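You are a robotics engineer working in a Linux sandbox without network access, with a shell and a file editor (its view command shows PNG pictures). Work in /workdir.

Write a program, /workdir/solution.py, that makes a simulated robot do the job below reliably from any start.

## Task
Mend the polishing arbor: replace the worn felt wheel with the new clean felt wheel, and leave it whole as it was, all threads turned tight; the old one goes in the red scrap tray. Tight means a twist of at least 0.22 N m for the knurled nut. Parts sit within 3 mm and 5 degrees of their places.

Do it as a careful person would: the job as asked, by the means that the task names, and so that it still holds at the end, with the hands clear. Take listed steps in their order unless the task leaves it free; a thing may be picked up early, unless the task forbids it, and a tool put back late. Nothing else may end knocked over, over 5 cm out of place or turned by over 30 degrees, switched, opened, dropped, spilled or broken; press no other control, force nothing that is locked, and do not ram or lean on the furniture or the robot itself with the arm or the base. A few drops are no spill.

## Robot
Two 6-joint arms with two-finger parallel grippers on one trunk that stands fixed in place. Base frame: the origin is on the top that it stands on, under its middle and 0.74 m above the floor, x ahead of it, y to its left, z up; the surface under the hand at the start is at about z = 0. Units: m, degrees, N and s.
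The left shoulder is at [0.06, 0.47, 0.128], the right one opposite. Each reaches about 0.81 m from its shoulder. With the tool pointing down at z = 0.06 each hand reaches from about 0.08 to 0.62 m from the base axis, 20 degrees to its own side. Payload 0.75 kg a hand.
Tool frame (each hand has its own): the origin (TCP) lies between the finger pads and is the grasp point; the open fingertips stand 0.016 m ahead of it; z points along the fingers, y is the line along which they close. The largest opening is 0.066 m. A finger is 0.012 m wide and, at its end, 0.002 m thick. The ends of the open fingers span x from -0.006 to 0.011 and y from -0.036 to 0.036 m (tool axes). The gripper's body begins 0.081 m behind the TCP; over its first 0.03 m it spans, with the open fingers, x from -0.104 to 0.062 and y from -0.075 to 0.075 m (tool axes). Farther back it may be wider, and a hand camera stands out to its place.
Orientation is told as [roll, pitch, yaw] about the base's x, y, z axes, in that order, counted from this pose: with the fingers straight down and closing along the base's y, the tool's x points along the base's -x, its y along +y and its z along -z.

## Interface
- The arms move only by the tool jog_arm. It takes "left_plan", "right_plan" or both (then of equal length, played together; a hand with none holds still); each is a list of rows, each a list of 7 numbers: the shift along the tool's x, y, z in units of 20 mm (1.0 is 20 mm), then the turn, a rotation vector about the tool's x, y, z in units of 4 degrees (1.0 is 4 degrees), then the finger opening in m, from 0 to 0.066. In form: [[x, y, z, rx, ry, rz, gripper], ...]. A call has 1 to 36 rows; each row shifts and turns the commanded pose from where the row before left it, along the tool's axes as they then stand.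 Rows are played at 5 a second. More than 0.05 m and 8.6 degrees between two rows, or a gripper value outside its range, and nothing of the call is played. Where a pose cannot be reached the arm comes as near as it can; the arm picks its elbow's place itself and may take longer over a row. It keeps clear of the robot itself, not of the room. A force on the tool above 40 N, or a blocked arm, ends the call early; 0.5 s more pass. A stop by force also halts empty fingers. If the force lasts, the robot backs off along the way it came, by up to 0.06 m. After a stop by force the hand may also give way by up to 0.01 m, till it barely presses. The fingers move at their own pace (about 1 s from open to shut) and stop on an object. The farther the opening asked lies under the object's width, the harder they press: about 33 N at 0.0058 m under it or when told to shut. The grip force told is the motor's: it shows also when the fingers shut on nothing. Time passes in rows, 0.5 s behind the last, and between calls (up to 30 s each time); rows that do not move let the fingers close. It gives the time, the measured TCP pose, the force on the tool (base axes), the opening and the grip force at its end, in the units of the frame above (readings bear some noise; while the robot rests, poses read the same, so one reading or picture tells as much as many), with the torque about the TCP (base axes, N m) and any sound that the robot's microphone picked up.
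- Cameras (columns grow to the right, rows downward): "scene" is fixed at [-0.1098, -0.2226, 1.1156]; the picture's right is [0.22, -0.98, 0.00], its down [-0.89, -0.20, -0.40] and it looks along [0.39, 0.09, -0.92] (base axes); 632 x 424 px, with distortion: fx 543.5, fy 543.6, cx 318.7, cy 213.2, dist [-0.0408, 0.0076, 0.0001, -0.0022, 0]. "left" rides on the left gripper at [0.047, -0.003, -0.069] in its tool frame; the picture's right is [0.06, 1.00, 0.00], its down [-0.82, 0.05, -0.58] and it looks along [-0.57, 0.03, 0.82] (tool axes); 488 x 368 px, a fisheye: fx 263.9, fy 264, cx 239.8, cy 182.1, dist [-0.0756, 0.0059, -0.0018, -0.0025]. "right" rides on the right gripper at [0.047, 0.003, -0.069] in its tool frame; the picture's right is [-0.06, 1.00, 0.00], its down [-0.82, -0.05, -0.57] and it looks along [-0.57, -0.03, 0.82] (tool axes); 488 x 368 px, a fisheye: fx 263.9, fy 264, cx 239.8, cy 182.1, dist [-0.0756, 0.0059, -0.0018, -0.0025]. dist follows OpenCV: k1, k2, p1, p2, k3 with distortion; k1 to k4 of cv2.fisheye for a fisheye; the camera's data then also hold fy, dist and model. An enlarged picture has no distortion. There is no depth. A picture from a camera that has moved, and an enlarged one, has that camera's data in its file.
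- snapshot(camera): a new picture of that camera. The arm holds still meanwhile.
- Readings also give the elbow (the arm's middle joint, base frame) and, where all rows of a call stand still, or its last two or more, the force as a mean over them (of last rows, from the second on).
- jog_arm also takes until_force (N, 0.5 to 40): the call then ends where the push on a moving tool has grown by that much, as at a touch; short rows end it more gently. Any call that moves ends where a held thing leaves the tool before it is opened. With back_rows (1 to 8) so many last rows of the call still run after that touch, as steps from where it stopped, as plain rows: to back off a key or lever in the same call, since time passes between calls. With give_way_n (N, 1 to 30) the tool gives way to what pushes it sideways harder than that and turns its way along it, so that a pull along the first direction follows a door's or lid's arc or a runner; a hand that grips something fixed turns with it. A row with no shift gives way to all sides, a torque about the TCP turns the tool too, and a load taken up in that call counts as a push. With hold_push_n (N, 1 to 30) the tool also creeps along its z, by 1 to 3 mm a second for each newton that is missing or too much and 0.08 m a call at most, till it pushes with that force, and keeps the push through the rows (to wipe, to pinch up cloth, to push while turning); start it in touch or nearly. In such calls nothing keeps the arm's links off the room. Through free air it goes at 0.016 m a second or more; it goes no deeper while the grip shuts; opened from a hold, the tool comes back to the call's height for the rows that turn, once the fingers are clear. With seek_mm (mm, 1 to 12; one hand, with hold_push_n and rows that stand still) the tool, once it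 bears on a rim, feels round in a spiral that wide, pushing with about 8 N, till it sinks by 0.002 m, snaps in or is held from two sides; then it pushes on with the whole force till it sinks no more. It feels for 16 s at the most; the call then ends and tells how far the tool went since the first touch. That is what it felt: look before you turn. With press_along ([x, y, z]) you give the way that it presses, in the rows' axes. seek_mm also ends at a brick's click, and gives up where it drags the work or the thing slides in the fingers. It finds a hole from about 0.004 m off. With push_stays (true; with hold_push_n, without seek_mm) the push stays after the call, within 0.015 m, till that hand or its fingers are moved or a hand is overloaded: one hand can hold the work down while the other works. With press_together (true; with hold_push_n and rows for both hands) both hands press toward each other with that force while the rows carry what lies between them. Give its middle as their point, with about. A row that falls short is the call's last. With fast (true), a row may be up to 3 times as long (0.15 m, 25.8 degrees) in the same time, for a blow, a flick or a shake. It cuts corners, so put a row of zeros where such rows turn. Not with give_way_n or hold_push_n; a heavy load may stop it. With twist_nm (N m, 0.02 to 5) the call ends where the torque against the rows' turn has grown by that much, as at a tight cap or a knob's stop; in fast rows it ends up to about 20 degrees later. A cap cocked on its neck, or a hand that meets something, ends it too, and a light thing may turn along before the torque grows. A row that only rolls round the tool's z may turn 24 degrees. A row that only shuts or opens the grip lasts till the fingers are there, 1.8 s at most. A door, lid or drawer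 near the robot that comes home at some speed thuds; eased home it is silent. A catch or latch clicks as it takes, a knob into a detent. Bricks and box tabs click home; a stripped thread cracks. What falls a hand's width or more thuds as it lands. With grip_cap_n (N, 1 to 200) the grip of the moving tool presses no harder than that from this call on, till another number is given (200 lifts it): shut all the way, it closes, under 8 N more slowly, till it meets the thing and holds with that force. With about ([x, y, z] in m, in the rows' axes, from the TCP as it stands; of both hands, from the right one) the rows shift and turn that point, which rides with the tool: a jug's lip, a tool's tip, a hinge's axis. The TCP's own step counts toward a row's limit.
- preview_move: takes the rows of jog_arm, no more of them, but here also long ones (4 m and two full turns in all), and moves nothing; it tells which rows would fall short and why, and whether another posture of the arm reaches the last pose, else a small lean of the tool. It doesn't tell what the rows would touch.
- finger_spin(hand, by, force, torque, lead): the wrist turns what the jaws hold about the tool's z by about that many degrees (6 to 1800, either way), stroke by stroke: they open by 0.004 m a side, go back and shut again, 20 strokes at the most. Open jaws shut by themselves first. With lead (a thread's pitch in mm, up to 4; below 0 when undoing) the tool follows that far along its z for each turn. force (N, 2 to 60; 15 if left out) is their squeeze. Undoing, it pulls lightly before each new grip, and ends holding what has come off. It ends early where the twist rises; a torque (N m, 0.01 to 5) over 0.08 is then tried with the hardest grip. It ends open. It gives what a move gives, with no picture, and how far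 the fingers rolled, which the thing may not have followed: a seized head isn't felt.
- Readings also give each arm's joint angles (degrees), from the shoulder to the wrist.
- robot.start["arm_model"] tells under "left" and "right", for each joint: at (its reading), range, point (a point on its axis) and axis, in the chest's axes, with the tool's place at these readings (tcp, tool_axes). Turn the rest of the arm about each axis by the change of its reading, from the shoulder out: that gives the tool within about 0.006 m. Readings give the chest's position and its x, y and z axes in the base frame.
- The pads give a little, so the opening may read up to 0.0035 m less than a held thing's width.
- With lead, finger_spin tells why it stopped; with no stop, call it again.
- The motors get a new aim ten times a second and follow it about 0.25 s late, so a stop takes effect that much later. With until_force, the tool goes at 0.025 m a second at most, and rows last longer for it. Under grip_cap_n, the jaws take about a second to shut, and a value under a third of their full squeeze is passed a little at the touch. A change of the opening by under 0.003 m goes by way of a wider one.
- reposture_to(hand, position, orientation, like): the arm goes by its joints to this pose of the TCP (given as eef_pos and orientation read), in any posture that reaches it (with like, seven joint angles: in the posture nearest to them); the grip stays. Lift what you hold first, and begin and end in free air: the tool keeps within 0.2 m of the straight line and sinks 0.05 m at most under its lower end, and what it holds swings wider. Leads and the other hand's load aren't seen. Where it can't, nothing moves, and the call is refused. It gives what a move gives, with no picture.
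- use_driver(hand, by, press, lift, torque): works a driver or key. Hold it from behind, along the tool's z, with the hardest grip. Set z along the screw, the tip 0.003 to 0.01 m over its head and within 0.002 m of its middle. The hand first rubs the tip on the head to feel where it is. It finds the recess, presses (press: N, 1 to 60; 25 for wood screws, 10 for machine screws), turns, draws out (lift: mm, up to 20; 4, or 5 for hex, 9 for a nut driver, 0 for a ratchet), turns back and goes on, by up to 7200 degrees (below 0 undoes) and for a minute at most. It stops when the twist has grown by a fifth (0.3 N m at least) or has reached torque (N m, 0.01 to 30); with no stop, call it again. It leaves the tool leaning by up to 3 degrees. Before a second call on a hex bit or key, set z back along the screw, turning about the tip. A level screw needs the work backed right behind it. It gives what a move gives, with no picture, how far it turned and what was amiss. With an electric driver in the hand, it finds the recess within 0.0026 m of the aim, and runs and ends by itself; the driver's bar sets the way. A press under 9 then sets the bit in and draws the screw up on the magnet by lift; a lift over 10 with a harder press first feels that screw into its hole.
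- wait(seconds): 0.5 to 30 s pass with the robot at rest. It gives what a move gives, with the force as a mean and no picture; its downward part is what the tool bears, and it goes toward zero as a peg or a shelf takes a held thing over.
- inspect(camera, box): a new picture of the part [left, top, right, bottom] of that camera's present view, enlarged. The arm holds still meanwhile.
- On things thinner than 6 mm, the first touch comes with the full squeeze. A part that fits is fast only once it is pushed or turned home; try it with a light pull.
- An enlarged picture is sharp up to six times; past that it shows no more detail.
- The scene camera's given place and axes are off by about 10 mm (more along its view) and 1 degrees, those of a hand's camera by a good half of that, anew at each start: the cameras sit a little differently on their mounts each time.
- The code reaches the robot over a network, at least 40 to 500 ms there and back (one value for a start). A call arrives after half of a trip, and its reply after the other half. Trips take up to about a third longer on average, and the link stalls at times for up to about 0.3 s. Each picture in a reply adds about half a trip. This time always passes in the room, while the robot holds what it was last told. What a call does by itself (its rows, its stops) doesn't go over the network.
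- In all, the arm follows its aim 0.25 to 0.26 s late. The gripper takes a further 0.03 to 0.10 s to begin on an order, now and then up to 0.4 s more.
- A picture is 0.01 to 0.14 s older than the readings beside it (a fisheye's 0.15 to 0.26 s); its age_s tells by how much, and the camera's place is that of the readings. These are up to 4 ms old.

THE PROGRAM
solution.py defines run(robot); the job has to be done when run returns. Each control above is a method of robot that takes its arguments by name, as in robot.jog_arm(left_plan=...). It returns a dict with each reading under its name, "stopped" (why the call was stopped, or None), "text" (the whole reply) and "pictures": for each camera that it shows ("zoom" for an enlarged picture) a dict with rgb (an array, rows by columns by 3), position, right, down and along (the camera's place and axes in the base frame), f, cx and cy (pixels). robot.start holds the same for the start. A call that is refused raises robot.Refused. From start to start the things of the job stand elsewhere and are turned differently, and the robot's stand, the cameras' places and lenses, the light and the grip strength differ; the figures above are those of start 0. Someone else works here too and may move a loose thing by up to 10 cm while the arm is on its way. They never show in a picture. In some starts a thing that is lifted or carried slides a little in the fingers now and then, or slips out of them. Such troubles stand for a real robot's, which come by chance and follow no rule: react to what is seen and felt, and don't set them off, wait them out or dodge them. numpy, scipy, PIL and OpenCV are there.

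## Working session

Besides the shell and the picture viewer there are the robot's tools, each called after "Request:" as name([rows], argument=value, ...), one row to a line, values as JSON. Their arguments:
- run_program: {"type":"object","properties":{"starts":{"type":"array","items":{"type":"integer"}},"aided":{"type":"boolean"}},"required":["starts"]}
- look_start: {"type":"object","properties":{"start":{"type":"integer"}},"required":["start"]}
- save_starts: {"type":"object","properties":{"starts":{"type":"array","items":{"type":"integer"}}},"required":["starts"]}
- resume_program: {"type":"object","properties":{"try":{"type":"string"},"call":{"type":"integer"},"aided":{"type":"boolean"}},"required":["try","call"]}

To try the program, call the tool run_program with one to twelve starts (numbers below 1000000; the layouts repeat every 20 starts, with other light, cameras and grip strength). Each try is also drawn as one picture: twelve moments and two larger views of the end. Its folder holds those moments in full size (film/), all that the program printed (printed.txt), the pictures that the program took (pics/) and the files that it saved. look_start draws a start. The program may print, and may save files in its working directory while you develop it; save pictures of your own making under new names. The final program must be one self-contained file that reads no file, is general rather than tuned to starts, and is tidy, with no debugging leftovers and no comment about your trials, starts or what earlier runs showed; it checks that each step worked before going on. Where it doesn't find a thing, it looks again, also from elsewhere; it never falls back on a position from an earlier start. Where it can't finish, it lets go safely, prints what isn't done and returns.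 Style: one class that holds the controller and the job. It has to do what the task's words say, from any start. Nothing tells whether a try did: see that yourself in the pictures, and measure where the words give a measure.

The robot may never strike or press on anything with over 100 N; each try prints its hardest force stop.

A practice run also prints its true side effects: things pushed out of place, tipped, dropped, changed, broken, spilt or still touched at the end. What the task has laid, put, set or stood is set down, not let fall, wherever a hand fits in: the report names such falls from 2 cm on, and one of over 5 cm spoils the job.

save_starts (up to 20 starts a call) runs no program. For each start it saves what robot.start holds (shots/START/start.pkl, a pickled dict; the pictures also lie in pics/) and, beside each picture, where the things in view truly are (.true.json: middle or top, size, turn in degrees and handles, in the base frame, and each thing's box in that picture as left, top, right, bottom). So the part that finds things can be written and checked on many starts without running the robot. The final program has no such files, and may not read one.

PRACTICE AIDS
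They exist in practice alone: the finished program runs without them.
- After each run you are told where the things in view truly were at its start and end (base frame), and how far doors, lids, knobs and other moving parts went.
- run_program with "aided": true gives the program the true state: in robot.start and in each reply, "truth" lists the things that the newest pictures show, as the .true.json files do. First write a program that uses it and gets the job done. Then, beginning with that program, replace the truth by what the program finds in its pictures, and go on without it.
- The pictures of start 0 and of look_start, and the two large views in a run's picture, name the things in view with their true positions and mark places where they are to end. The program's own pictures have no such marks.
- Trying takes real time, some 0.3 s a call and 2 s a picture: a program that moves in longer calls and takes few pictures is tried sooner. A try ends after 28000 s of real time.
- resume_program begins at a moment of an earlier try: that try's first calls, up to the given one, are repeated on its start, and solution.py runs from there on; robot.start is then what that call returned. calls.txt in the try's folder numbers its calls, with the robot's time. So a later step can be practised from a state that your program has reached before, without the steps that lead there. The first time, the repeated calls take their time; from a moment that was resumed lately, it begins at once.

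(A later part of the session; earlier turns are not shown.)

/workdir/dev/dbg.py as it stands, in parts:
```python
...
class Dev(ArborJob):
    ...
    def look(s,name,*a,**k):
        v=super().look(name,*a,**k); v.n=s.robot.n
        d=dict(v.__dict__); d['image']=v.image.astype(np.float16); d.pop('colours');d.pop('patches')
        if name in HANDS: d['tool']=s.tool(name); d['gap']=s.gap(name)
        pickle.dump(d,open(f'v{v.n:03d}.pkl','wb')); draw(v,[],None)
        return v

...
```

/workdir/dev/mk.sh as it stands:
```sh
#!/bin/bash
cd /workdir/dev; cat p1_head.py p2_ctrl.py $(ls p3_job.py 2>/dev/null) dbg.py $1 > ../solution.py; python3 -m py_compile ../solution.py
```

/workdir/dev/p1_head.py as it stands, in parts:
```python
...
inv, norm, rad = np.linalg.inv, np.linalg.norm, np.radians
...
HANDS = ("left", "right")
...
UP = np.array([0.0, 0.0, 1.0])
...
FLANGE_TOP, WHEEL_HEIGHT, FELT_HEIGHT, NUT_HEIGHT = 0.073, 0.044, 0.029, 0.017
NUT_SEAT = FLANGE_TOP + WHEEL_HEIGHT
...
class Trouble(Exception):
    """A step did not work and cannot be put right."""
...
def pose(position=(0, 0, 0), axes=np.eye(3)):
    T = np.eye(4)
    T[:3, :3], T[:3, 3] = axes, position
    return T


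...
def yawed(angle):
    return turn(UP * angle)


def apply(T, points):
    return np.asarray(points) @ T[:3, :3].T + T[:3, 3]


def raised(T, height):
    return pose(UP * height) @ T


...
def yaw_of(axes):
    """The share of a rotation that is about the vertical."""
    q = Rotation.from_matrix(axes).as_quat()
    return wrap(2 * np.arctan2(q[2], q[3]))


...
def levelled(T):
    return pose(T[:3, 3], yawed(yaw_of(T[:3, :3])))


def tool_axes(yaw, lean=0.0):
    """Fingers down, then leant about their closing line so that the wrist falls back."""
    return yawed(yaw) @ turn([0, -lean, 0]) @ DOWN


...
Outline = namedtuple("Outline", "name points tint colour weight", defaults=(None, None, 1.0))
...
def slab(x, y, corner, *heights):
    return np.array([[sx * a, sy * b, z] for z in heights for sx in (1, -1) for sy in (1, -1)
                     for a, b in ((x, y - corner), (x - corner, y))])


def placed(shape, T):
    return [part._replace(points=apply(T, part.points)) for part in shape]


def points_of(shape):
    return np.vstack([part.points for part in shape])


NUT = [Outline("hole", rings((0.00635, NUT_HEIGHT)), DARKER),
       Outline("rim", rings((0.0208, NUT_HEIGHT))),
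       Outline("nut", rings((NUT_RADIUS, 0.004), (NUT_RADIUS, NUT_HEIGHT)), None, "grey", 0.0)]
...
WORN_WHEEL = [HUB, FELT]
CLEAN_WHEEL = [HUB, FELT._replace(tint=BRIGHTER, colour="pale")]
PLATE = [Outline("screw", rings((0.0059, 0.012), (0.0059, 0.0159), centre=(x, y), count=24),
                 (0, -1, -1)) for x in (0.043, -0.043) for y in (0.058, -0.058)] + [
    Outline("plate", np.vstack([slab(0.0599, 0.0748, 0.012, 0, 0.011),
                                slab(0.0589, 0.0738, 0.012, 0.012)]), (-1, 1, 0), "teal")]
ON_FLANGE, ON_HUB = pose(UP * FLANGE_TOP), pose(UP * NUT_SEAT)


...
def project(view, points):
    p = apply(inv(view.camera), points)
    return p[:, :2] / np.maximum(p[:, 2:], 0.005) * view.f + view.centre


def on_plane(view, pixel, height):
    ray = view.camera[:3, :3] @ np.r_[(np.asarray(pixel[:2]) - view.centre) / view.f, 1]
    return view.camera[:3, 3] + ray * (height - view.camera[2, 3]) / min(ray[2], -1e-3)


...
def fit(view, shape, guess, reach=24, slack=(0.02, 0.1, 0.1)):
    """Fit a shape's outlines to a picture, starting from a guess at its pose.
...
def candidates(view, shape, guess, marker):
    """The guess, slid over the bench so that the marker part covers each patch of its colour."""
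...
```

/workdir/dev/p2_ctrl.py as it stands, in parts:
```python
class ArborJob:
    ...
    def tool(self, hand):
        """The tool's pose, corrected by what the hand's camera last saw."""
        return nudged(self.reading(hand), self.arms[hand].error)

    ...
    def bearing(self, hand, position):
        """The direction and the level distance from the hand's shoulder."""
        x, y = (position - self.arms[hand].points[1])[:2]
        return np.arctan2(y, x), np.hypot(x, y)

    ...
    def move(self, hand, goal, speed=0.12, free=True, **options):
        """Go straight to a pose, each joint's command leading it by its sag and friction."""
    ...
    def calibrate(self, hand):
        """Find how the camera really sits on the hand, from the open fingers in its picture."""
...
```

```bash
cd /workdir/dev; python3 - <<'E'
s=open('p1_head.py').read()
s=s.replace('''ON_FLANGE, ON_HUB = pose(UP * FLANGE_TOP), pose(UP * NUT_SEAT)
''','''TRAY = [Outline("tray", slab(0.085, 0.08, 0.005, 0.002, 0.03), (1, -1, -1), "red")]
ON_FLANGE, ON_HUB = pose(UP * FLANGE_TOP), pose(UP * NUT_SEAT)

# marker: the part whose colour gives the thing away; floor: the height that the fingertips
# come down to; width: the gap between the fingers that hold it.
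Thing = namedtuple("Thing", "shape marker floor width", defaults=(None, None))
THINGS = {"arbor": Thing(placed(NUT, ON_HUB) + placed(WORN_WHEEL, ON_FLANGE) + PLATE, "hub"),
          "nut": Thing(NUT, "nut", 0.004, 0.0405),
          "worn wheel": Thing(WORN_WHEEL, "hub", FELT_HEIGHT + 0.003, 0.0465),
          "clean wheel": Thing(CLEAN_WHEEL, "hub", FELT_HEIGHT + 0.003, 0.0465),
          "tray": Thing(TRAY, "tray")}
''')
open('p1_head.py','w').write(s)
E
cat > p3_job.py <<'E'
    # ------------------------------------------------------------ finding things

    def stretch(self, hand, T):
        """How far the wrist is from the shoulder with the tool at this pose."""
        return norm(apply(T, [0, 0, -0.2]) - self.arms[hand].points[1])

    def facing(self, hand, position, lean=0.0):
        return pose(position, tool_axes(self.bearing(hand, position)[0], lean))

    def least_lean(self, hand, *positions):
        return next((lean for lean in rad(np.arange(0, 60, 2)) if all(
            self.stretch(hand, self.facing(hand, p, lean)) < 0.555 for p in positions)), np.inf)

    def travel(self, hand, goal, height=0.19):
        """Go to a pose by way of a height at which the hand and its load clear the work."""
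        here = self.tool(hand)
        if norm((goal - here)[:2, 3]) > 0.04:
            for T in (here, goal):
                if T[2, 3] < height - 0.005:
                    self.move(hand, raised(T, height - T[2, 3]))
        self.move(hand, goal)

    def park(self, hand):
        shoulder = self.arms[hand].points[1]
        self.travel(hand, self.facing(hand, np.array([shoulder[0] + 0.2, 0.9 * shoulder[1], 0.28])))

    @staticmethod
    def convincing(result):
        return result.score > 0.45 and min(result.fill.values()) > 0.4

    def spot(self, view, name):
        shape, marker = THINGS[name][:2]
        slack = (0.02, 0.02, 0.5)
        for start in candidates(view, shape, np.eye(4), marker):
            yaws = rad([0, 45, 90, 135] if name in ("arbor", "tray") else [0])
            rough = max((fit(view, shape, start @ pose(axes=yawed(yaw)), 12, slack) for yaw in yaws),
                        key=lambda result: result.score)
            if min(rough.fill.values()) > 0.3:
                close = self.look(view.name, apply(rough.pose, points_of(shape)))
                result = fit(close, shape, rough.pose, 24, slack)
                if self.convincing(result):
                    top = pose(UP * points_of(shape)[:, 2].max())
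                    position = on_plane(close, project(close, [(result.pose @ top)[:3, 3]])[0], top[2, 3])
                    return pose(position - top[:3, 3], levelled(result.pose)[:3, :3])
        return None

    def survey(self):
        for hand in HANDS:
            self.park(hand)
        for hand in HANDS:
            if not self.calibrate(hand):
                raise Trouble("the fingers were not seen")
        view = self.look("scene")
        self.places = {name: self.spot(view, name) for name in ("arbor", "clean wheel", "tray")}
        self.bench = view

E
cat > e6.py <<'E'
def run(robot):
    j=Dev(robot)
    j.survey()
    for k,T in j.places.items(): print('PLACE',k,None if T is None else (T[:3,3],np.degrees(yaw_of(T[:3,:3]))))
E
./mk.sh e6.py
```

```text
(no output)
```

Request:
run_program(starts=[0,1,3,7,13,18])

```text
start 0: the program ran to its end; ended at 8 s after 8 calls; force stops 0; side effects: none; picture: runs/012_start0/film.png
truly, at the start (base frame, m): clean felt wheel middle [0.128, 0.16, 0.022], turned -9.0 degrees; knurled nut middle [0.305, 0.12, 0.126], turned -90.0 degrees; worn felt wheel middle [0.305, 0.12, 0.095], turned -90.0 degrees; felt scrap top [0.31, -0.11, 0.004], turned -93.0 degrees; leaflet middle [0.537, 0.221, 0.133], turned -86.0 degrees
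truly, at the end (base frame, m): clean felt wheel middle [0.128, 0.16, 0.022], turned -9.0 degrees; knurled nut middle [0.305, 0.12, 0.126], turned -90.0 degrees; worn felt wheel middle [0.305, 0.12, 0.095], turned -90.0 degrees; felt scrap top [0.31, -0.11, 0.004], turned -93.0 degrees; leaflet middle [0.537, 0.221, 0.133], turned -86.0 degrees; red scrap tray middle [0.31, -0.11, 0.015], turned -93.0 degrees
#1 2s jog_ar l 9  [259.3 420.8 279.4] [-0.5, -0.6, -13.5] F [5.3, -2.5, 3.9] M 0.04 g 0.066 0.1 
#2 4s jog_ar r 5  [ 260.9 -424.3  280.3] [-0.2, 0.1, 12.9] F [4.4, 1.0, 4.1] M -0.01 g 0.0659 0.1 
   fit v3 0.80 finger:78 moved mm  -3.1   2.9  -2.7 deg   0.2  -0.2  -0.0
   fit v3 0.80 finger:78 moved mm   2.8   1.6  -2.6 deg   0.2  -0.3  -0.0
   fit v3 0.84 finger:81 moved mm  -8.9   4.3  -2.8 deg   0.2  -0.3  -0.0
   fit v3 0.81 finger:79 moved mm  -4.5  -2.9  -2.6 deg   0.2  -0.2  -0.0
   fit v3 0.79 finger:77 moved mm  -1.7   8.8  -2.8 deg   0.2  -0.2  -0.0
   fit v4 0.84 finger:81 moved mm   8.1  -5.7   1.4 deg  -0.1  -0.2   0.1
   fit v4 0.16 finger:18 moved mm  -1.2   1.3   7.1 deg  -0.0  -0.2   0.1
   fit v4 0.90 finger:86 moved mm   2.3  -7.1   1.4 deg  -0.0  -0.2   0.2
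   fit v4 0.89 finger:85 moved mm   9.4 -11.6   1.4 deg  -0.0  -0.3   0.2
   fit v4 0.85 finger:82 moved mm   6.8   0.1   1.3 deg  -0.1  -0.2   0.1
   fit v5 0.78 hole:13 rim:13 nut:0/0.86 hub:6/0.77 felt:27/0.85 screw:34 plate:33/0.89 moved mm   7.9   1.8 -10.2 deg  -0.3  -1.0   0.5
   fit v5 0.60 hole:13 rim:16 nut:0/0.85 hub:7/0.74 felt:29/0.84 screw:23 plate:10/0.74 moved mm   3.4  -1.5  -1.7 deg  -0.6  -0.5  27.6
   fit v5 0.60 hole:13 rim:13 nut:0/0.85 hub:7/0.72 felt:30/0.83 screw:25 plate:10/0.74 moved mm   2.5  -2.1   0.1 deg  -0.3  -0.5 -16.9
   fit v5 0.51 hole:14 rim:16 nut:0/0.86 hub:5/0.74 felt:31/0.83 screw:6 plate:2/0.72 moved mm  -1.7  -4.7   6.8 deg  -0.6   0.2   2.5
   fit v6 0.76 hole:21 rim:46 nut:0/0.88 hub:45/0.97 felt:163/0.97 screw:52 plate:101/0.92 moved mm  -4.3  -3.8   6.7 deg  -0.2   0.2  -0.2
   fit v5 0.69 hub:12/0.78 felt:26/0.85 moved mm   1.2   3.3 -10.7 deg   0.2   0.4   2.0
   fit v7 0.87 hub:97/0.93 felt:211/0.83 moved mm  -1.6  -3.2   5.6 deg  -0.5  -1.2  -4.8
   fit v5 0.66 tray:49/0.85 moved mm -13.9  -5.3  51.1 deg  -0.4   0.5  -2.3
   fit v5 0.16 tray:11/0.83 moved mm   1.9   0.2  -2.5 deg   0.1  -0.1  20.4
   fit v5 0.71 tray:50/0.94 moved mm   0.1   1.0 -12.0 deg   0.1   2.2  -2.2
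   fit v5 0.20 tray:14/0.79 moved mm   3.3  -2.4   0.2 deg  -0.0   0.0  -4.0
   fit v8 0.71 tray:170/0.96 moved mm  -2.4  -1.6   7.6 deg  -0.3  -1.5  -0.2
PLACE arbor (array([0.3181, 0.1108, 0.    ]), np.float64(0.35311213150972104))
PLACE clean wheel (array([0.1415, 0.1476, 0.    ]), np.float64(-2.768064717803264))
PLACE tray (array([ 0.3283, -0.1195,  0.    ]), np.float64(87.63930185624604))

start 1: the program ran to its end; ended at 13 s after 8 calls; force stops 0; side effects: none; picture: runs/012_start1/film.png
truly, at the start (base frame, m): clean felt wheel middle [0.343, 0.282, 0.022], turned 26.0 degrees; knurled nut middle [0.255, 0.07, 0.126], turned -90.0 degrees; worn felt wheel middle [0.255, 0.07, 0.095], turned -90.0 degrees; felt scrap top [0.26, -0.16, 0.004], turned -93.0 degrees; red scrap tray middle [0.26, -0.16, 0.015], turned -93.0 degrees; leaflet middle [0.549, 0.107, 0.133], turned -89.0 degrees
truly, at the end (base frame, m): clean felt wheel middle [0.343, 0.282, 0.022], turned 26.0 degrees; knurled nut middle [0.255, 0.07, 0.126], turned -90.0 degrees; worn felt wheel middle [0.255, 0.07, 0.095], turned -90.0 degrees; felt scrap top [0.26, -0.16, 0.004], turned -93.0 degrees; red scrap tray middle [0.26, -0.16, 0.015], turned -93.0 degrees
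 [259.2 423.9 280.8] [-0.5, -0.5, -13.2] F [4.9, -1.3, 1.9] M 0.08 g 0.066 0.0 
#2 7s jog_ar r 17  [ 257.9 -424.3  281.1] [1.0, -0.2, 13.5] F [5.0, 1.3, 3.9] M -0.03 g 0.0659 0.1 
   fit v3 0.94 finger:80 moved mm   4.3  -2.1  -9.8 deg  -0.2   0.5  -0.4
   fit v3 0.91 finger:77 moved mm  10.1  -3.5  -9.8 deg  -0.2   0.6  -0.4
   fit v3 0.93 finger:79 moved mm  -1.5  -0.8  -9.9 deg  -0.2   0.5  -0.4
   fit v3 0.94 finger:80 moved mm   2.9  -8.0  -9.8 deg  -0.2   0.6  -0.4
   fit v3 0.94 finger:80 moved mm   5.7   3.7  -9.9 deg  -0.2   0.6  -0.4
   fit v4 0.88 finger:92 moved mm  -1.7  -3.0   2.8 deg  -0.1   0.5   0.7
   fit v4 0.92 finger:96 moved mm   4.1  -1.6   2.8 deg  -0.0   0.5   0.7
   fit v4 0.94 finger:98 moved mm  -7.5  -4.4   2.8 deg  -0.1   0.5   0.7
   fit v4 0.90 finger:94 moved mm  -0.3  -8.8   2.7 deg  -0.1   0.5   0.7
   fit v4 0.89 finger:93 moved mm  -3.1   2.9   2.8 deg  -0.0   0.5   0.8
   fit v5 0.78 hole:12 rim:15 nut:0/0.58 hub:8/0.89 felt:24/0.88 screw:40 plate:29/0.80 moved mm  -3.8  -7.3   4.7 deg   0.0  -0.5  -0.0
   fit v5 0.44 hole:15 rim:14 nut:0/0.58 hub:8/0.87 felt:29/0.87 screw:11 plate:5/0.72 moved mm  -6.6 -11.0   5.9 deg  -0.8  -0.1  11.4
   fit v5 0.61 hole:16 rim:13 nut:0/0.60 hub:8/0.89 felt:25/0.87 screw:36 plate:8/0.72 moved mm  -5.2  -8.3   5.3 deg   0.1  -0.2 -17.1
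   fit v5 0.48 hole:13 rim:15 nut:0/0.58 hub:8/0.88 felt:26/0.87 screw:9 plate:6/0.70 moved mm  -4.0  -7.1   4.7 deg   0.1  -0.5 -16.6
   fit v6 0.58 hole:12 rim:38 nut:0/0.58 hub:15/0.97 felt:74/0.94 screw:18 plate:107/0.82 moved mm  -0.3  -0.8  -0.4 deg  -0.1   0.2   0.4
   fit v5 0.28 hub:3/0.69 felt:8/0.00 moved mm   0.5  -4.1  -1.8 deg  -0.8   0.0  -4.4
   fit v5 0.74 hub:13/0.72 felt:15/0.72 moved mm  -1.3  -2.4   1.4 deg  -0.3  -0.3   4.6
   fit v7 0.54 hub:46/0.96 felt:106/0.73 moved mm -10.5 -14.7   6.2 deg  -0.6   0.3  -5.5
   fit v5 0.68 tray:61/0.89 moved mm -18.6  -7.6  10.1 deg   2.7   3.9   0.0
   fit v5 0.64 tray:54/0.96 moved mm  25.7  13.5 -17.3 deg   4.7   3.6  45.8
   fit v5 0.78 tray:70/0.89 moved mm  -6.0   1.4  -0.5 deg   0.2  -0.6  -2.8
   fit v5 0.26 tray:23/0.87 moved mm  21.7   8.7 -11.2 deg   0.3   0.9  27.6
   fit v8 0.82 tray:197/0.92 moved mm  -0.9  -1.0   0.4 deg  -0.1  -0.3  -0.2
PLACE arbor (array([0.2694, 0.0888, 0.    ]), np.float64(0.4056080524333648))
PLACE clean wheel (array([ 0.3607,  0.3069, -0.    ]), np.float64(-0.9174534385622565))
PLACE tray (array([ 0.2724, -0.1476, -0.    ]), np.float64(87.01030456656596))

start 3: the program ran to its end; ended at 11 s after 8 calls; force stops 0; side effects: none; picture: runs/012_start3/film.png
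truly, at the start (base frame, m): clean felt wheel middle [0.392, 0.153, 0.022], turned -141.0 degrees; knurled nut middle [0.305, 0.02, 0.126], turned -90.0 degrees; worn felt wheel middle [0.305, 0.02, 0.095], turned -90.0 degrees; felt scrap top [0.31, -0.21, 0.004], turned -93.0 degrees; red scrap tray middle [0.31, -0.21, 0.015], turned -93.0 degrees; leaflet middle [0.603, -0.027, 0.133], turned -91.0 degrees
truly, at the end (base frame, m): clean felt wheel middle [0.392, 0.153, 0.022], turned -141.0 degrees; knurled nut middle [0.305, 0.02, 0.126], turned -90.0 degrees; worn felt wheel middle [0.305, 0.02, 0.095], turned -90.0 degrees; felt scrap top [0.31, -0.21, 0.004], turned -93.0 degrees; red scrap tray middle [0.31, -0.21, 0.015], turned -93.0 degrees
 -4.4 deg  -0.3  -0.2  -0.2
   fit v3 0.89 finger:84 moved mm  -0.6   4.0  -4.6 deg  -0.3  -0.2  -0.3
   fit v4 0.90 finger:76 moved mm   6.0   5.4  -8.9 deg   0.3   0.3   0.0
   fit v4 0.29 finger:21 moved mm   9.8   6.4 -22.8 deg  -0.0   0.1   0.3
   fit v4 0.89 finger:75 moved mm   0.2   4.0  -9.1 deg   0.4   0.3   0.1
   fit v4 0.83 finger:70 moved mm   7.4  -0.5  -9.1 deg   0.3   0.3   0.0
   fit v4 0.93 finger:78 moved mm   4.6  11.2  -8.9 deg   0.4   0.3   0.0
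   fit v5 0.23 hole:10 rim:5 nut:0/0.26 hub:2/0.52 felt:9/0.15 screw:6 plate:1/0.00 moved mm  12.4  17.6 -47.6 deg  -0.5   0.5   3.8
   fit v5 0.30 hole:10 rim:9 nut:0/0.27 hub:5/0.57 felt:10/0.15 screw:5 plate:4/0.00 moved mm  14.7  22.2 -53.2 deg   0.0   0.7  -6.5
   fit v5 0.29 hole:11 rim:6 nut:0/0.27 hub:5/0.53 felt:8/0.16 screw:10 plate:1/0.00 moved mm  13.0  21.2 -53.3 deg  -0.2   1.6   7.8
   fit v5 0.34 hole:10 rim:6 nut:0/0.26 hub:4/0.59 felt:11/0.16 screw:10 plate:1/0.02 moved mm  18.7  31.0 -65.3 deg   0.3   1.0  10.9
   fit v5 0.84 hole:13 rim:13 nut:0/0.86 hub:6/0.76 felt:27/0.86 screw:43 plate:23/0.85 moved mm   6.9   9.1 -18.9 deg   0.2   1.4   0.7
   fit v5 0.64 hole:14 rim:12 nut:0/0.86 hub:6/0.76 felt:26/0.84 screw:29 plate:7/0.74 moved mm   4.7   6.1 -13.5 deg   0.5   1.4  28.5
   fit v5 0.62 hole:14 rim:11 nut:0/0.86 hub:5/0.73 felt:26/0.84 screw:31 plate:5/0.73 moved mm   4.8   6.5 -14.6 deg  -0.1   1.6 -16.5
   fit v5 0.52 hole:15 rim:13 nut:0/0.86 hub:5/0.73 felt:25/0.84 screw:6 plate:4/0.77 moved mm   2.8   1.5  -8.6 deg  -0.5   1.6  17.4
   fit v6 0.79 hole:17 rim:34 nut:0/0.84 hub:39/0.96 felt:129/0.96 screw:45 plate:124/0.90 moved mm   0.4  -0.1  -2.6 deg   0.1   0.1   0.1
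   fit v5 0.61 hub:9/0.68 felt:18/0.68 moved mm   1.0   2.7  -3.8 deg  -0.1   0.3  -6.8
   fit v7 0.79 hub:90/0.95 felt:153/0.77 moved mm   6.6   8.3 -17.7 deg   0.1   1.4   5.4
   fit v5 0.70 tray:50/0.83 moved mm  -2.4 -10.2  28.6 deg  -0.3   0.4  -2.3
   fit v5 0.23 tray:16/0.78 moved mm  -6.5 -10.6   7.4 deg  -0.0  -0.2  14.6
   fit v5 0.70 tray:47/0.93 moved mm  11.0  12.3 -42.2 deg   0.7   1.7  -1.8
   fit v5 0.24 tray:16/0.80 moved mm   5.5   3.1 -11.1 deg   0.2  -0.2  11.6
   fit v8 0.49 tray:118/0.86 moved mm  -1.8  -2.3   3.7 deg   0.0   1.0  -0.0
PLACE arbor (array([0.261 , 0.0249, 0.    ]), np.float64(0.8393187093415785))
PLACE clean wheel (array([0.3423, 0.1576, 0.    ]), np.float64(-1.4587193217163468))
PLACE tray (array([ 0.277 , -0.1996,  0.    ]), np.float64(-2.2636404090184445))

start 7: the program ran to its end; ended at 11 s after 8 calls; force stops 0; side effects: none; picture: runs/012_start7/film.png
truly, at the start (base frame, m): clean felt wheel middle [0.156, 0.314, 0.022], turned 44.0 degrees; knurled nut middle [0.255, 0.07, 0.126], turned -90.0 degrees; worn felt wheel middle [0.255, 0.07, 0.095], turned -90.0 degrees; felt scrap top [0.26, -0.16, 0.004], turned -93.0 degrees; leaflet middle [0.441, 0.186, 0.133], turned -94.0 degrees; red scrap tray middle [0.26, -0.16, 0.015], turned -93.0 degrees
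truly, at the end (base frame, m): clean felt wheel middle [0.156, 0.314, 0.022], turned 44.0 degrees; knurled nut middle [0.255, 0.07, 0.126], turned -90.0 degrees; worn felt wheel middle [0.255, 0.07, 0.095], turned -90.0 degrees; felt scrap top [0.26, -0.16, 0.004], turned -93.0 degrees; leaflet middle [0.441, 0.186, 0.133], turned -94.0 degrees; red scrap tray middle [0.26, -0.16, 0.015], turned -93.0 degrees
2  -5.1 deg   0.5  -0.9  -1.3
   fit v3 0.90 finger:100 moved mm   0.1   5.5   6.2 deg  -0.3   0.2   0.2
   fit v4 0.85 finger:81 moved mm   2.5  -1.8  -2.3 deg  -0.1  -0.1   0.4
   fit v4 0.81 finger:77 moved mm   8.3  -0.4  -2.2 deg  -0.1  -0.0   0.4
   fit v4 0.81 finger:77 moved mm  -3.3  -3.2  -2.3 deg  -0.1  -0.0   0.4
   fit v4 0.78 finger:74 moved mm   3.9  -7.6  -2.4 deg  -0.1  -0.1   0.4
   fit v4 0.80 finger:76 moved mm   1.1   4.1  -2.2 deg  -0.1  -0.1   0.4
   fit v5 0.31 hole:10 rim:5 nut:0/0.19 hub:4/0.63 felt:21/0.09 screw:7 plate:0/0.00 moved mm  21.5  46.2 -66.1 deg   0.5   1.6  20.3
   fit v5 0.27 hole:9 rim:2 nut:0/0.20 hub:2/0.59 felt:21/0.08 screw:8 plate:0/0.00 moved mm  17.0  32.2 -51.1 deg   0.0   0.8 -15.2
   fit v5 0.23 hole:5 rim:4 nut:0/0.19 hub:5/0.60 felt:17/0.07 screw:4 plate:0/0.00 moved mm  14.8  24.9 -42.5 deg   0.0   0.3  11.6
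   fit v5 0.26 hole:9 rim:3 nut:0/0.19 hub:3/0.60 felt:18/0.08 screw:7 plate:0/0.00 moved mm  21.9  43.9 -63.3 deg   0.1   0.8 -32.5
   fit v5 0.73 hole:15 rim:15 nut:0/0.83 hub:7/0.83 felt:23/0.92 screw:46 plate:13/0.88 moved mm  -0.9  -0.9   2.4 deg   0.3   0.1  -0.2
   fit v5 0.45 hole:16 rim:15 nut:0/0.83 hub:7/0.82 felt:25/0.93 screw:9 plate:3/0.75 moved mm  -2.9  -4.9   4.3 deg  -1.0   0.5   2.4
   fit v5 0.67 hole:16 rim:15 nut:0/0.84 hub:8/0.85 felt:25/0.92 screw:35 plate:10/0.79 moved mm  -0.8  -0.6   1.9 deg   0.2   0.3 -17.2
   fit v5 0.46 hole:16 rim:15 nut:0/0.84 hub:8/0.83 felt:26/0.92 screw:2 plate:2/0.76 moved mm  -3.5  -3.6   4.5 deg  -0.5   0.7 -15.0
   fit v6 0.68 hole:17 rim:30 nut:0/0.75 hub:36/0.97 felt:120/0.97 screw:51 plate:70/0.91 moved mm   0.3  -0.7  -0.6 deg   0.1  -0.1   0.1
   fit v5 0.74 hub:12/0.77 felt:25/0.79 moved mm  -1.6  -3.1   2.9 deg  -0.0   0.5  -4.0
   fit v7 0.87 hub:101/0.96 felt:217/0.82 moved mm  -0.2  -2.3   0.2 deg   0.3  -0.5  -1.1
   fit v5 0.59 tray:55/0.81 moved mm -39.0 -10.0  37.6 deg  -0.2  -1.6  -3.5
   fit v5 0.22 tray:19/0.88 moved mm  14.8   1.6 -25.6 deg   0.2   0.9  27.4
   fit v5 0.79 tray:69/0.94 moved mm   3.6   5.4 -14.1 deg   1.3   1.2  -2.6
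   fit v5 0.20 tray:18/0.78 moved mm   4.0  -9.1 -12.4 deg   0.3   0.4   2.4
   fit v8 0.65 tray:157/0.96 moved mm  -0.8  -0.7   0.3 deg  -0.3  -0.1  -0.1
PLACE arbor (array([0.2549, 0.0745, 0.    ]), np.float64(-0.09317486777556781))
PLACE clean wheel (array([0.156 , 0.3208, 0.    ]), np.float64(-5.138665665839174))
PLACE tray (array([ 0.2578, -0.1556,  0.    ]), np.float64(87.27598360026398))

start 13: the program ran to its end; ended at 11 s after 8 calls; force stops 0; side effects: none; picture: runs/012_start13/film.png
truly, at the start (base frame, m): clean felt wheel middle [0.309, 0.22, 0.022], turned -146.0 degrees; knurled nut middle [0.305, 0.07, 0.126], turned -90.0 degrees; worn felt wheel middle [0.305, 0.07, 0.095], turned -90.0 degrees; felt scrap top [0.31, -0.16, 0.004], turned -93.0 degrees; red scrap tray middle [0.31, -0.16, 0.015], turned -93.0 degrees; leaflet middle [0.554, 0.171, 0.133], turned -82.0 degrees
truly, at the end (base frame, m): clean felt wheel middle [0.309, 0.22, 0.022], turned -146.0 degrees; knurled nut middle [0.305, 0.07, 0.126], turned -90.0 degrees; worn felt wheel middle [0.305, 0.07, 0.095], turned -90.0 degrees; felt scrap top [0.31, -0.16, 0.004], turned -93.0 degrees; red scrap tray middle [0.31, -0.16, 0.015], turned -93.0 degrees; leaflet middle [0.554, 0.171, 0.133], turned -82.0 degrees
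#1 3s jog_ar l 11  [258.8 421.8 279.9] [-0.6, -0.5, -13.1] F [5.1, -2.4, 3.9] M 0.03 g 0.0658 0.1 
#2 7s jog_ar r 16  [ 257.3 -424.5  280.5] [1.0, -0.5, 13.3] F [5.1, 0.6, 4.4] M 0.04 g 0.0661 0.1 
   fit v3 0.84 finger:95 moved mm  -6.2  -5.4   9.2 deg  -0.6  -0.5  -0.4
   fit v3 0.86 finger:97 moved mm  -0.4  -6.8   9.2 deg  -0.6  -0.4  -0.4
   fit v3 0.46 finger:45 moved mm  -6.9  -2.3  -1.1 deg  -0.3  -0.4   0.1
   fit v3 0.42 finger:42 moved mm  -2.8  -9.5  -0.6 deg  -0.3  -0.4  -0.3
   fit v3 0.82 finger:93 moved mm  -4.8   0.4   9.1 deg  -0.6  -0.4  -0.4
   fit v4 0.91 finger:75 moved mm  12.1   1.8  -9.6 deg   0.2   0.3   0.7
   fit v4 0.22 finger:15 moved mm  15.9   3.0 -24.6 deg  -0.0  -0.0   0.1
   fit v4 0.91 finger:75 moved mm   6.3   0.4  -9.6 deg   0.2   0.2   0.7
   fit v4 0.90 finger:74 moved mm  13.5  -4.1  -9.7 deg   0.2   0.2   0.7
   fit v4 0.93 finger:76 moved mm  10.7   7.6  -9.4 deg   0.2   0.2   0.7
   fit v5 0.76 hole:11 rim:16 nut:0/0.85 hub:7/0.79 felt:30/0.89 screw:36 plate:38/0.89 moved mm  12.0  -5.4 -35.0 deg   0.6   0.0   0.8
   fit v5 0.44 hole:12 rim:16 nut:0/0.85 hub:8/0.75 felt:37/0.87 screw:2 plate:1/0.66 moved mm   8.3  -2.6 -26.6 deg   1.0   0.7  12.4
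   fit v5 0.57 hole:12 rim:16 nut:0/0.85 hub:6/0.77 felt:33/0.88 screw:25 plate:12/0.72 moved mm   9.1  -3.4 -29.9 deg   1.1   0.6  17.7
   fit v5 0.59 hole:12 rim:16 nut:0/0.85 hub:5/0.77 felt:37/0.88 screw:27 plate:11/0.71 moved mm   9.4  -3.1 -29.2 deg   0.9   0.8 -27.3
   fit v6 0.66 hole:20 rim:55 nut:0/0.91 hub:42/0.94 felt:144/0.97 screw:54 plate:59/0.91 moved mm  -3.1   1.8   5.1 deg   0.2   0.3  -0.3
   fit v5 0.70 hub:16/0.80 felt:30/0.87 moved mm   7.7  -2.0 -34.1 deg  -0.3   0.5  -3.9
   fit v7 0.84 hub:96/0.89 felt:209/0.89 moved mm  -2.9   1.2   6.7 deg   1.0  -0.4  -1.0
   fit v5 0.59 tray:48/0.85 moved mm -12.5  -1.4  -3.8 deg  -0.1  -0.0  -2.3
   fit v5 0.30 tray:24/0.91 moved mm   2.9 -15.0 -33.0 deg   0.7   0.4  39.0
   fit v5 0.79 tray:61/0.95 moved mm   9.7 -23.6 -53.4 deg   0.5   0.2  -2.3
   fit v5 0.16 tray:13/0.74 moved mm   3.5  10.5  11.7 deg  -0.2  -0.2  -2.6
   fit v8 0.66 tray:159/0.98 moved mm   4.0  -4.6  -7.7 deg  -0.3   0.7  -0.3
PLACE arbor (array([0.2938, 0.0801, 0.    ]), np.float64(0.5709996295869533))
PLACE clean wheel (array([0.2968, 0.226 , 0.    ]), np.float64(-4.845745318771574))
PLACE tray (array([ 0.3029, -0.1426,  0.    ]), np.float64(87.35797000233475))

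start 18: the program ran to its end; ended at 10 s after 8 calls; force stops 0; side effects: none; picture: runs/012_start18/film.png
truly, at the start (base frame, m): clean felt wheel middle [0.188, 0.249, 0.022], turned 4.0 degrees; knurled nut middle [0.255, 0.02, 0.126], turned -90.0 degrees; worn felt wheel middle [0.255, 0.02, 0.095], turned -90.0 degrees; felt scrap top [0.26, -0.21, 0.004], turned -93.0 degrees; red scrap tray middle [0.26, -0.21, 0.015], turned -93.0 degrees; leaflet middle [0.539, 0.118, 0.133], turned -83.0 degrees
truly, at the end (base frame, m): clean felt wheel middle [0.188, 0.249, 0.022], turned 4.0 degrees; knurled nut middle [0.255, 0.02, 0.126], turned -90.0 degrees; worn felt wheel middle [0.255, 0.02, 0.095], turned -90.0 degrees; felt scrap top [0.26, -0.21, 0.004], turned -93.0 degrees; red scrap tray middle [0.26, -0.21, 0.015], turned -93.0 degrees
1.2   1.7 deg  -0.4   0.6   0.2
   fit v3 0.91 finger:94 moved mm   1.1  10.5   1.6 deg  -0.4   0.6   0.2
   fit v4 0.84 finger:75 moved mm   2.8   2.1  -5.4 deg   0.2  -0.7   0.3
   fit v4 0.83 finger:74 moved mm   8.6   3.5  -5.3 deg   0.2  -0.7   0.2
   fit v4 0.75 finger:67 moved mm  -3.1   0.7  -5.4 deg   0.2  -0.7   0.3
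   fit v4 0.79 finger:70 moved mm   4.2  -3.7  -5.5 deg   0.2  -0.7   0.3
   fit v4 0.82 finger:73 moved mm   1.4   8.0  -5.3 deg   0.2  -0.7   0.3
   fit v5 0.30 hole:2 rim:2 nut:0/0.16 hub:5/0.62 felt:34/0.10 screw:12 plate:0/0.00 moved mm   7.8  -4.8 -56.2 deg   0.5   0.9  -3.8
   fit v5 0.28 hole:4 rim:3 nut:0/0.15 hub:6/0.65 felt:30/0.11 screw:4 plate:0/0.00 moved mm  10.8  -5.3 -60.1 deg   0.8  -0.0   0.6
   fit v5 0.26 hole:2 rim:2 nut:0/0.15 hub:6/0.78 felt:25/0.10 screw:9 plate:0/0.00 moved mm  17.4 -11.2 -74.2 deg  -0.6   0.0  -6.0
   fit v5 0.30 hole:5 rim:2 nut:0/0.13 hub:3/0.59 felt:34/0.10 screw:10 plate:0/0.00 moved mm  11.5  -8.0 -60.4 deg  -0.8  -0.4   0.5
   fit v5 0.76 hole:12 rim:13 nut:0/0.88 hub:8/0.81 felt:25/0.88 screw:34 plate:30/0.89 moved mm  -2.3   8.2  12.6 deg   0.2  -1.0   0.3
   fit v5 0.43 hole:13 rim:13 nut:0/0.87 hub:7/0.80 felt:29/0.87 screw:0 plate:1/0.74 moved mm  -7.8  13.3  19.7 deg   0.7  -0.2   4.8
   fit v5 0.61 hole:12 rim:12 nut:0/0.88 hub:8/0.79 felt:25/0.87 screw:34 plate:8/0.76 moved mm  -4.8  10.6  16.0 deg   0.3  -0.7  17.4
   fit v5 0.42 hole:13 rim:12 nut:0/0.87 hub:6/0.78 felt:27/0.87 screw:8 plate:3/0.74 moved mm  -7.4  12.9  20.0 deg   0.3  -0.5  14.4
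   fit v6 0.73 hole:17 rim:27 nut:0/0.87 hub:40/0.96 felt:126/0.96 screw:36 plate:123/0.92 moved mm  -3.9   3.3   5.5 deg  -0.2  -0.3  -0.0
   fit v5 0.78 hub:15/0.81 felt:35/0.86 moved mm  -5.8   2.2  12.3 deg  -0.3   0.2  10.7
   fit v7 0.88 hub:104/0.91 felt:216/0.85 moved mm  -3.5   2.3   6.9 deg   0.4  -1.2   2.8
   fit v5 0.65 tray:43/0.86 moved mm -14.1  27.1  36.6 deg  -1.5   0.1  -3.5
   fit v5 0.09 tray:6/0.78 moved mm   2.3  20.1   1.5 deg  -0.1  -0.4  -1.2
   fit v5 0.78 tray:50/0.93 moved mm  -5.9   2.3   4.2 deg  -0.1  -0.5  -2.9
   fit v5 0.17 tray:11/0.79 moved mm -16.6   8.1   3.6 deg   0.2   0.1  15.9
   fit v8 0.81 tray:194/0.96 moved mm  -4.4   5.6   6.9 deg   0.5  -0.6   0.3
PLACE arbor (array([0.2803, 0.013 , 0.    ]), np.float64(0.31373527921213373))
PLACE clean wheel (array([0.2106, 0.2501, 0.    ]), np.float64(13.478509137457705))
PLACE tray (array([ 0.2873, -0.2222,  0.    ]), np.float64(87.38812482839238))
```

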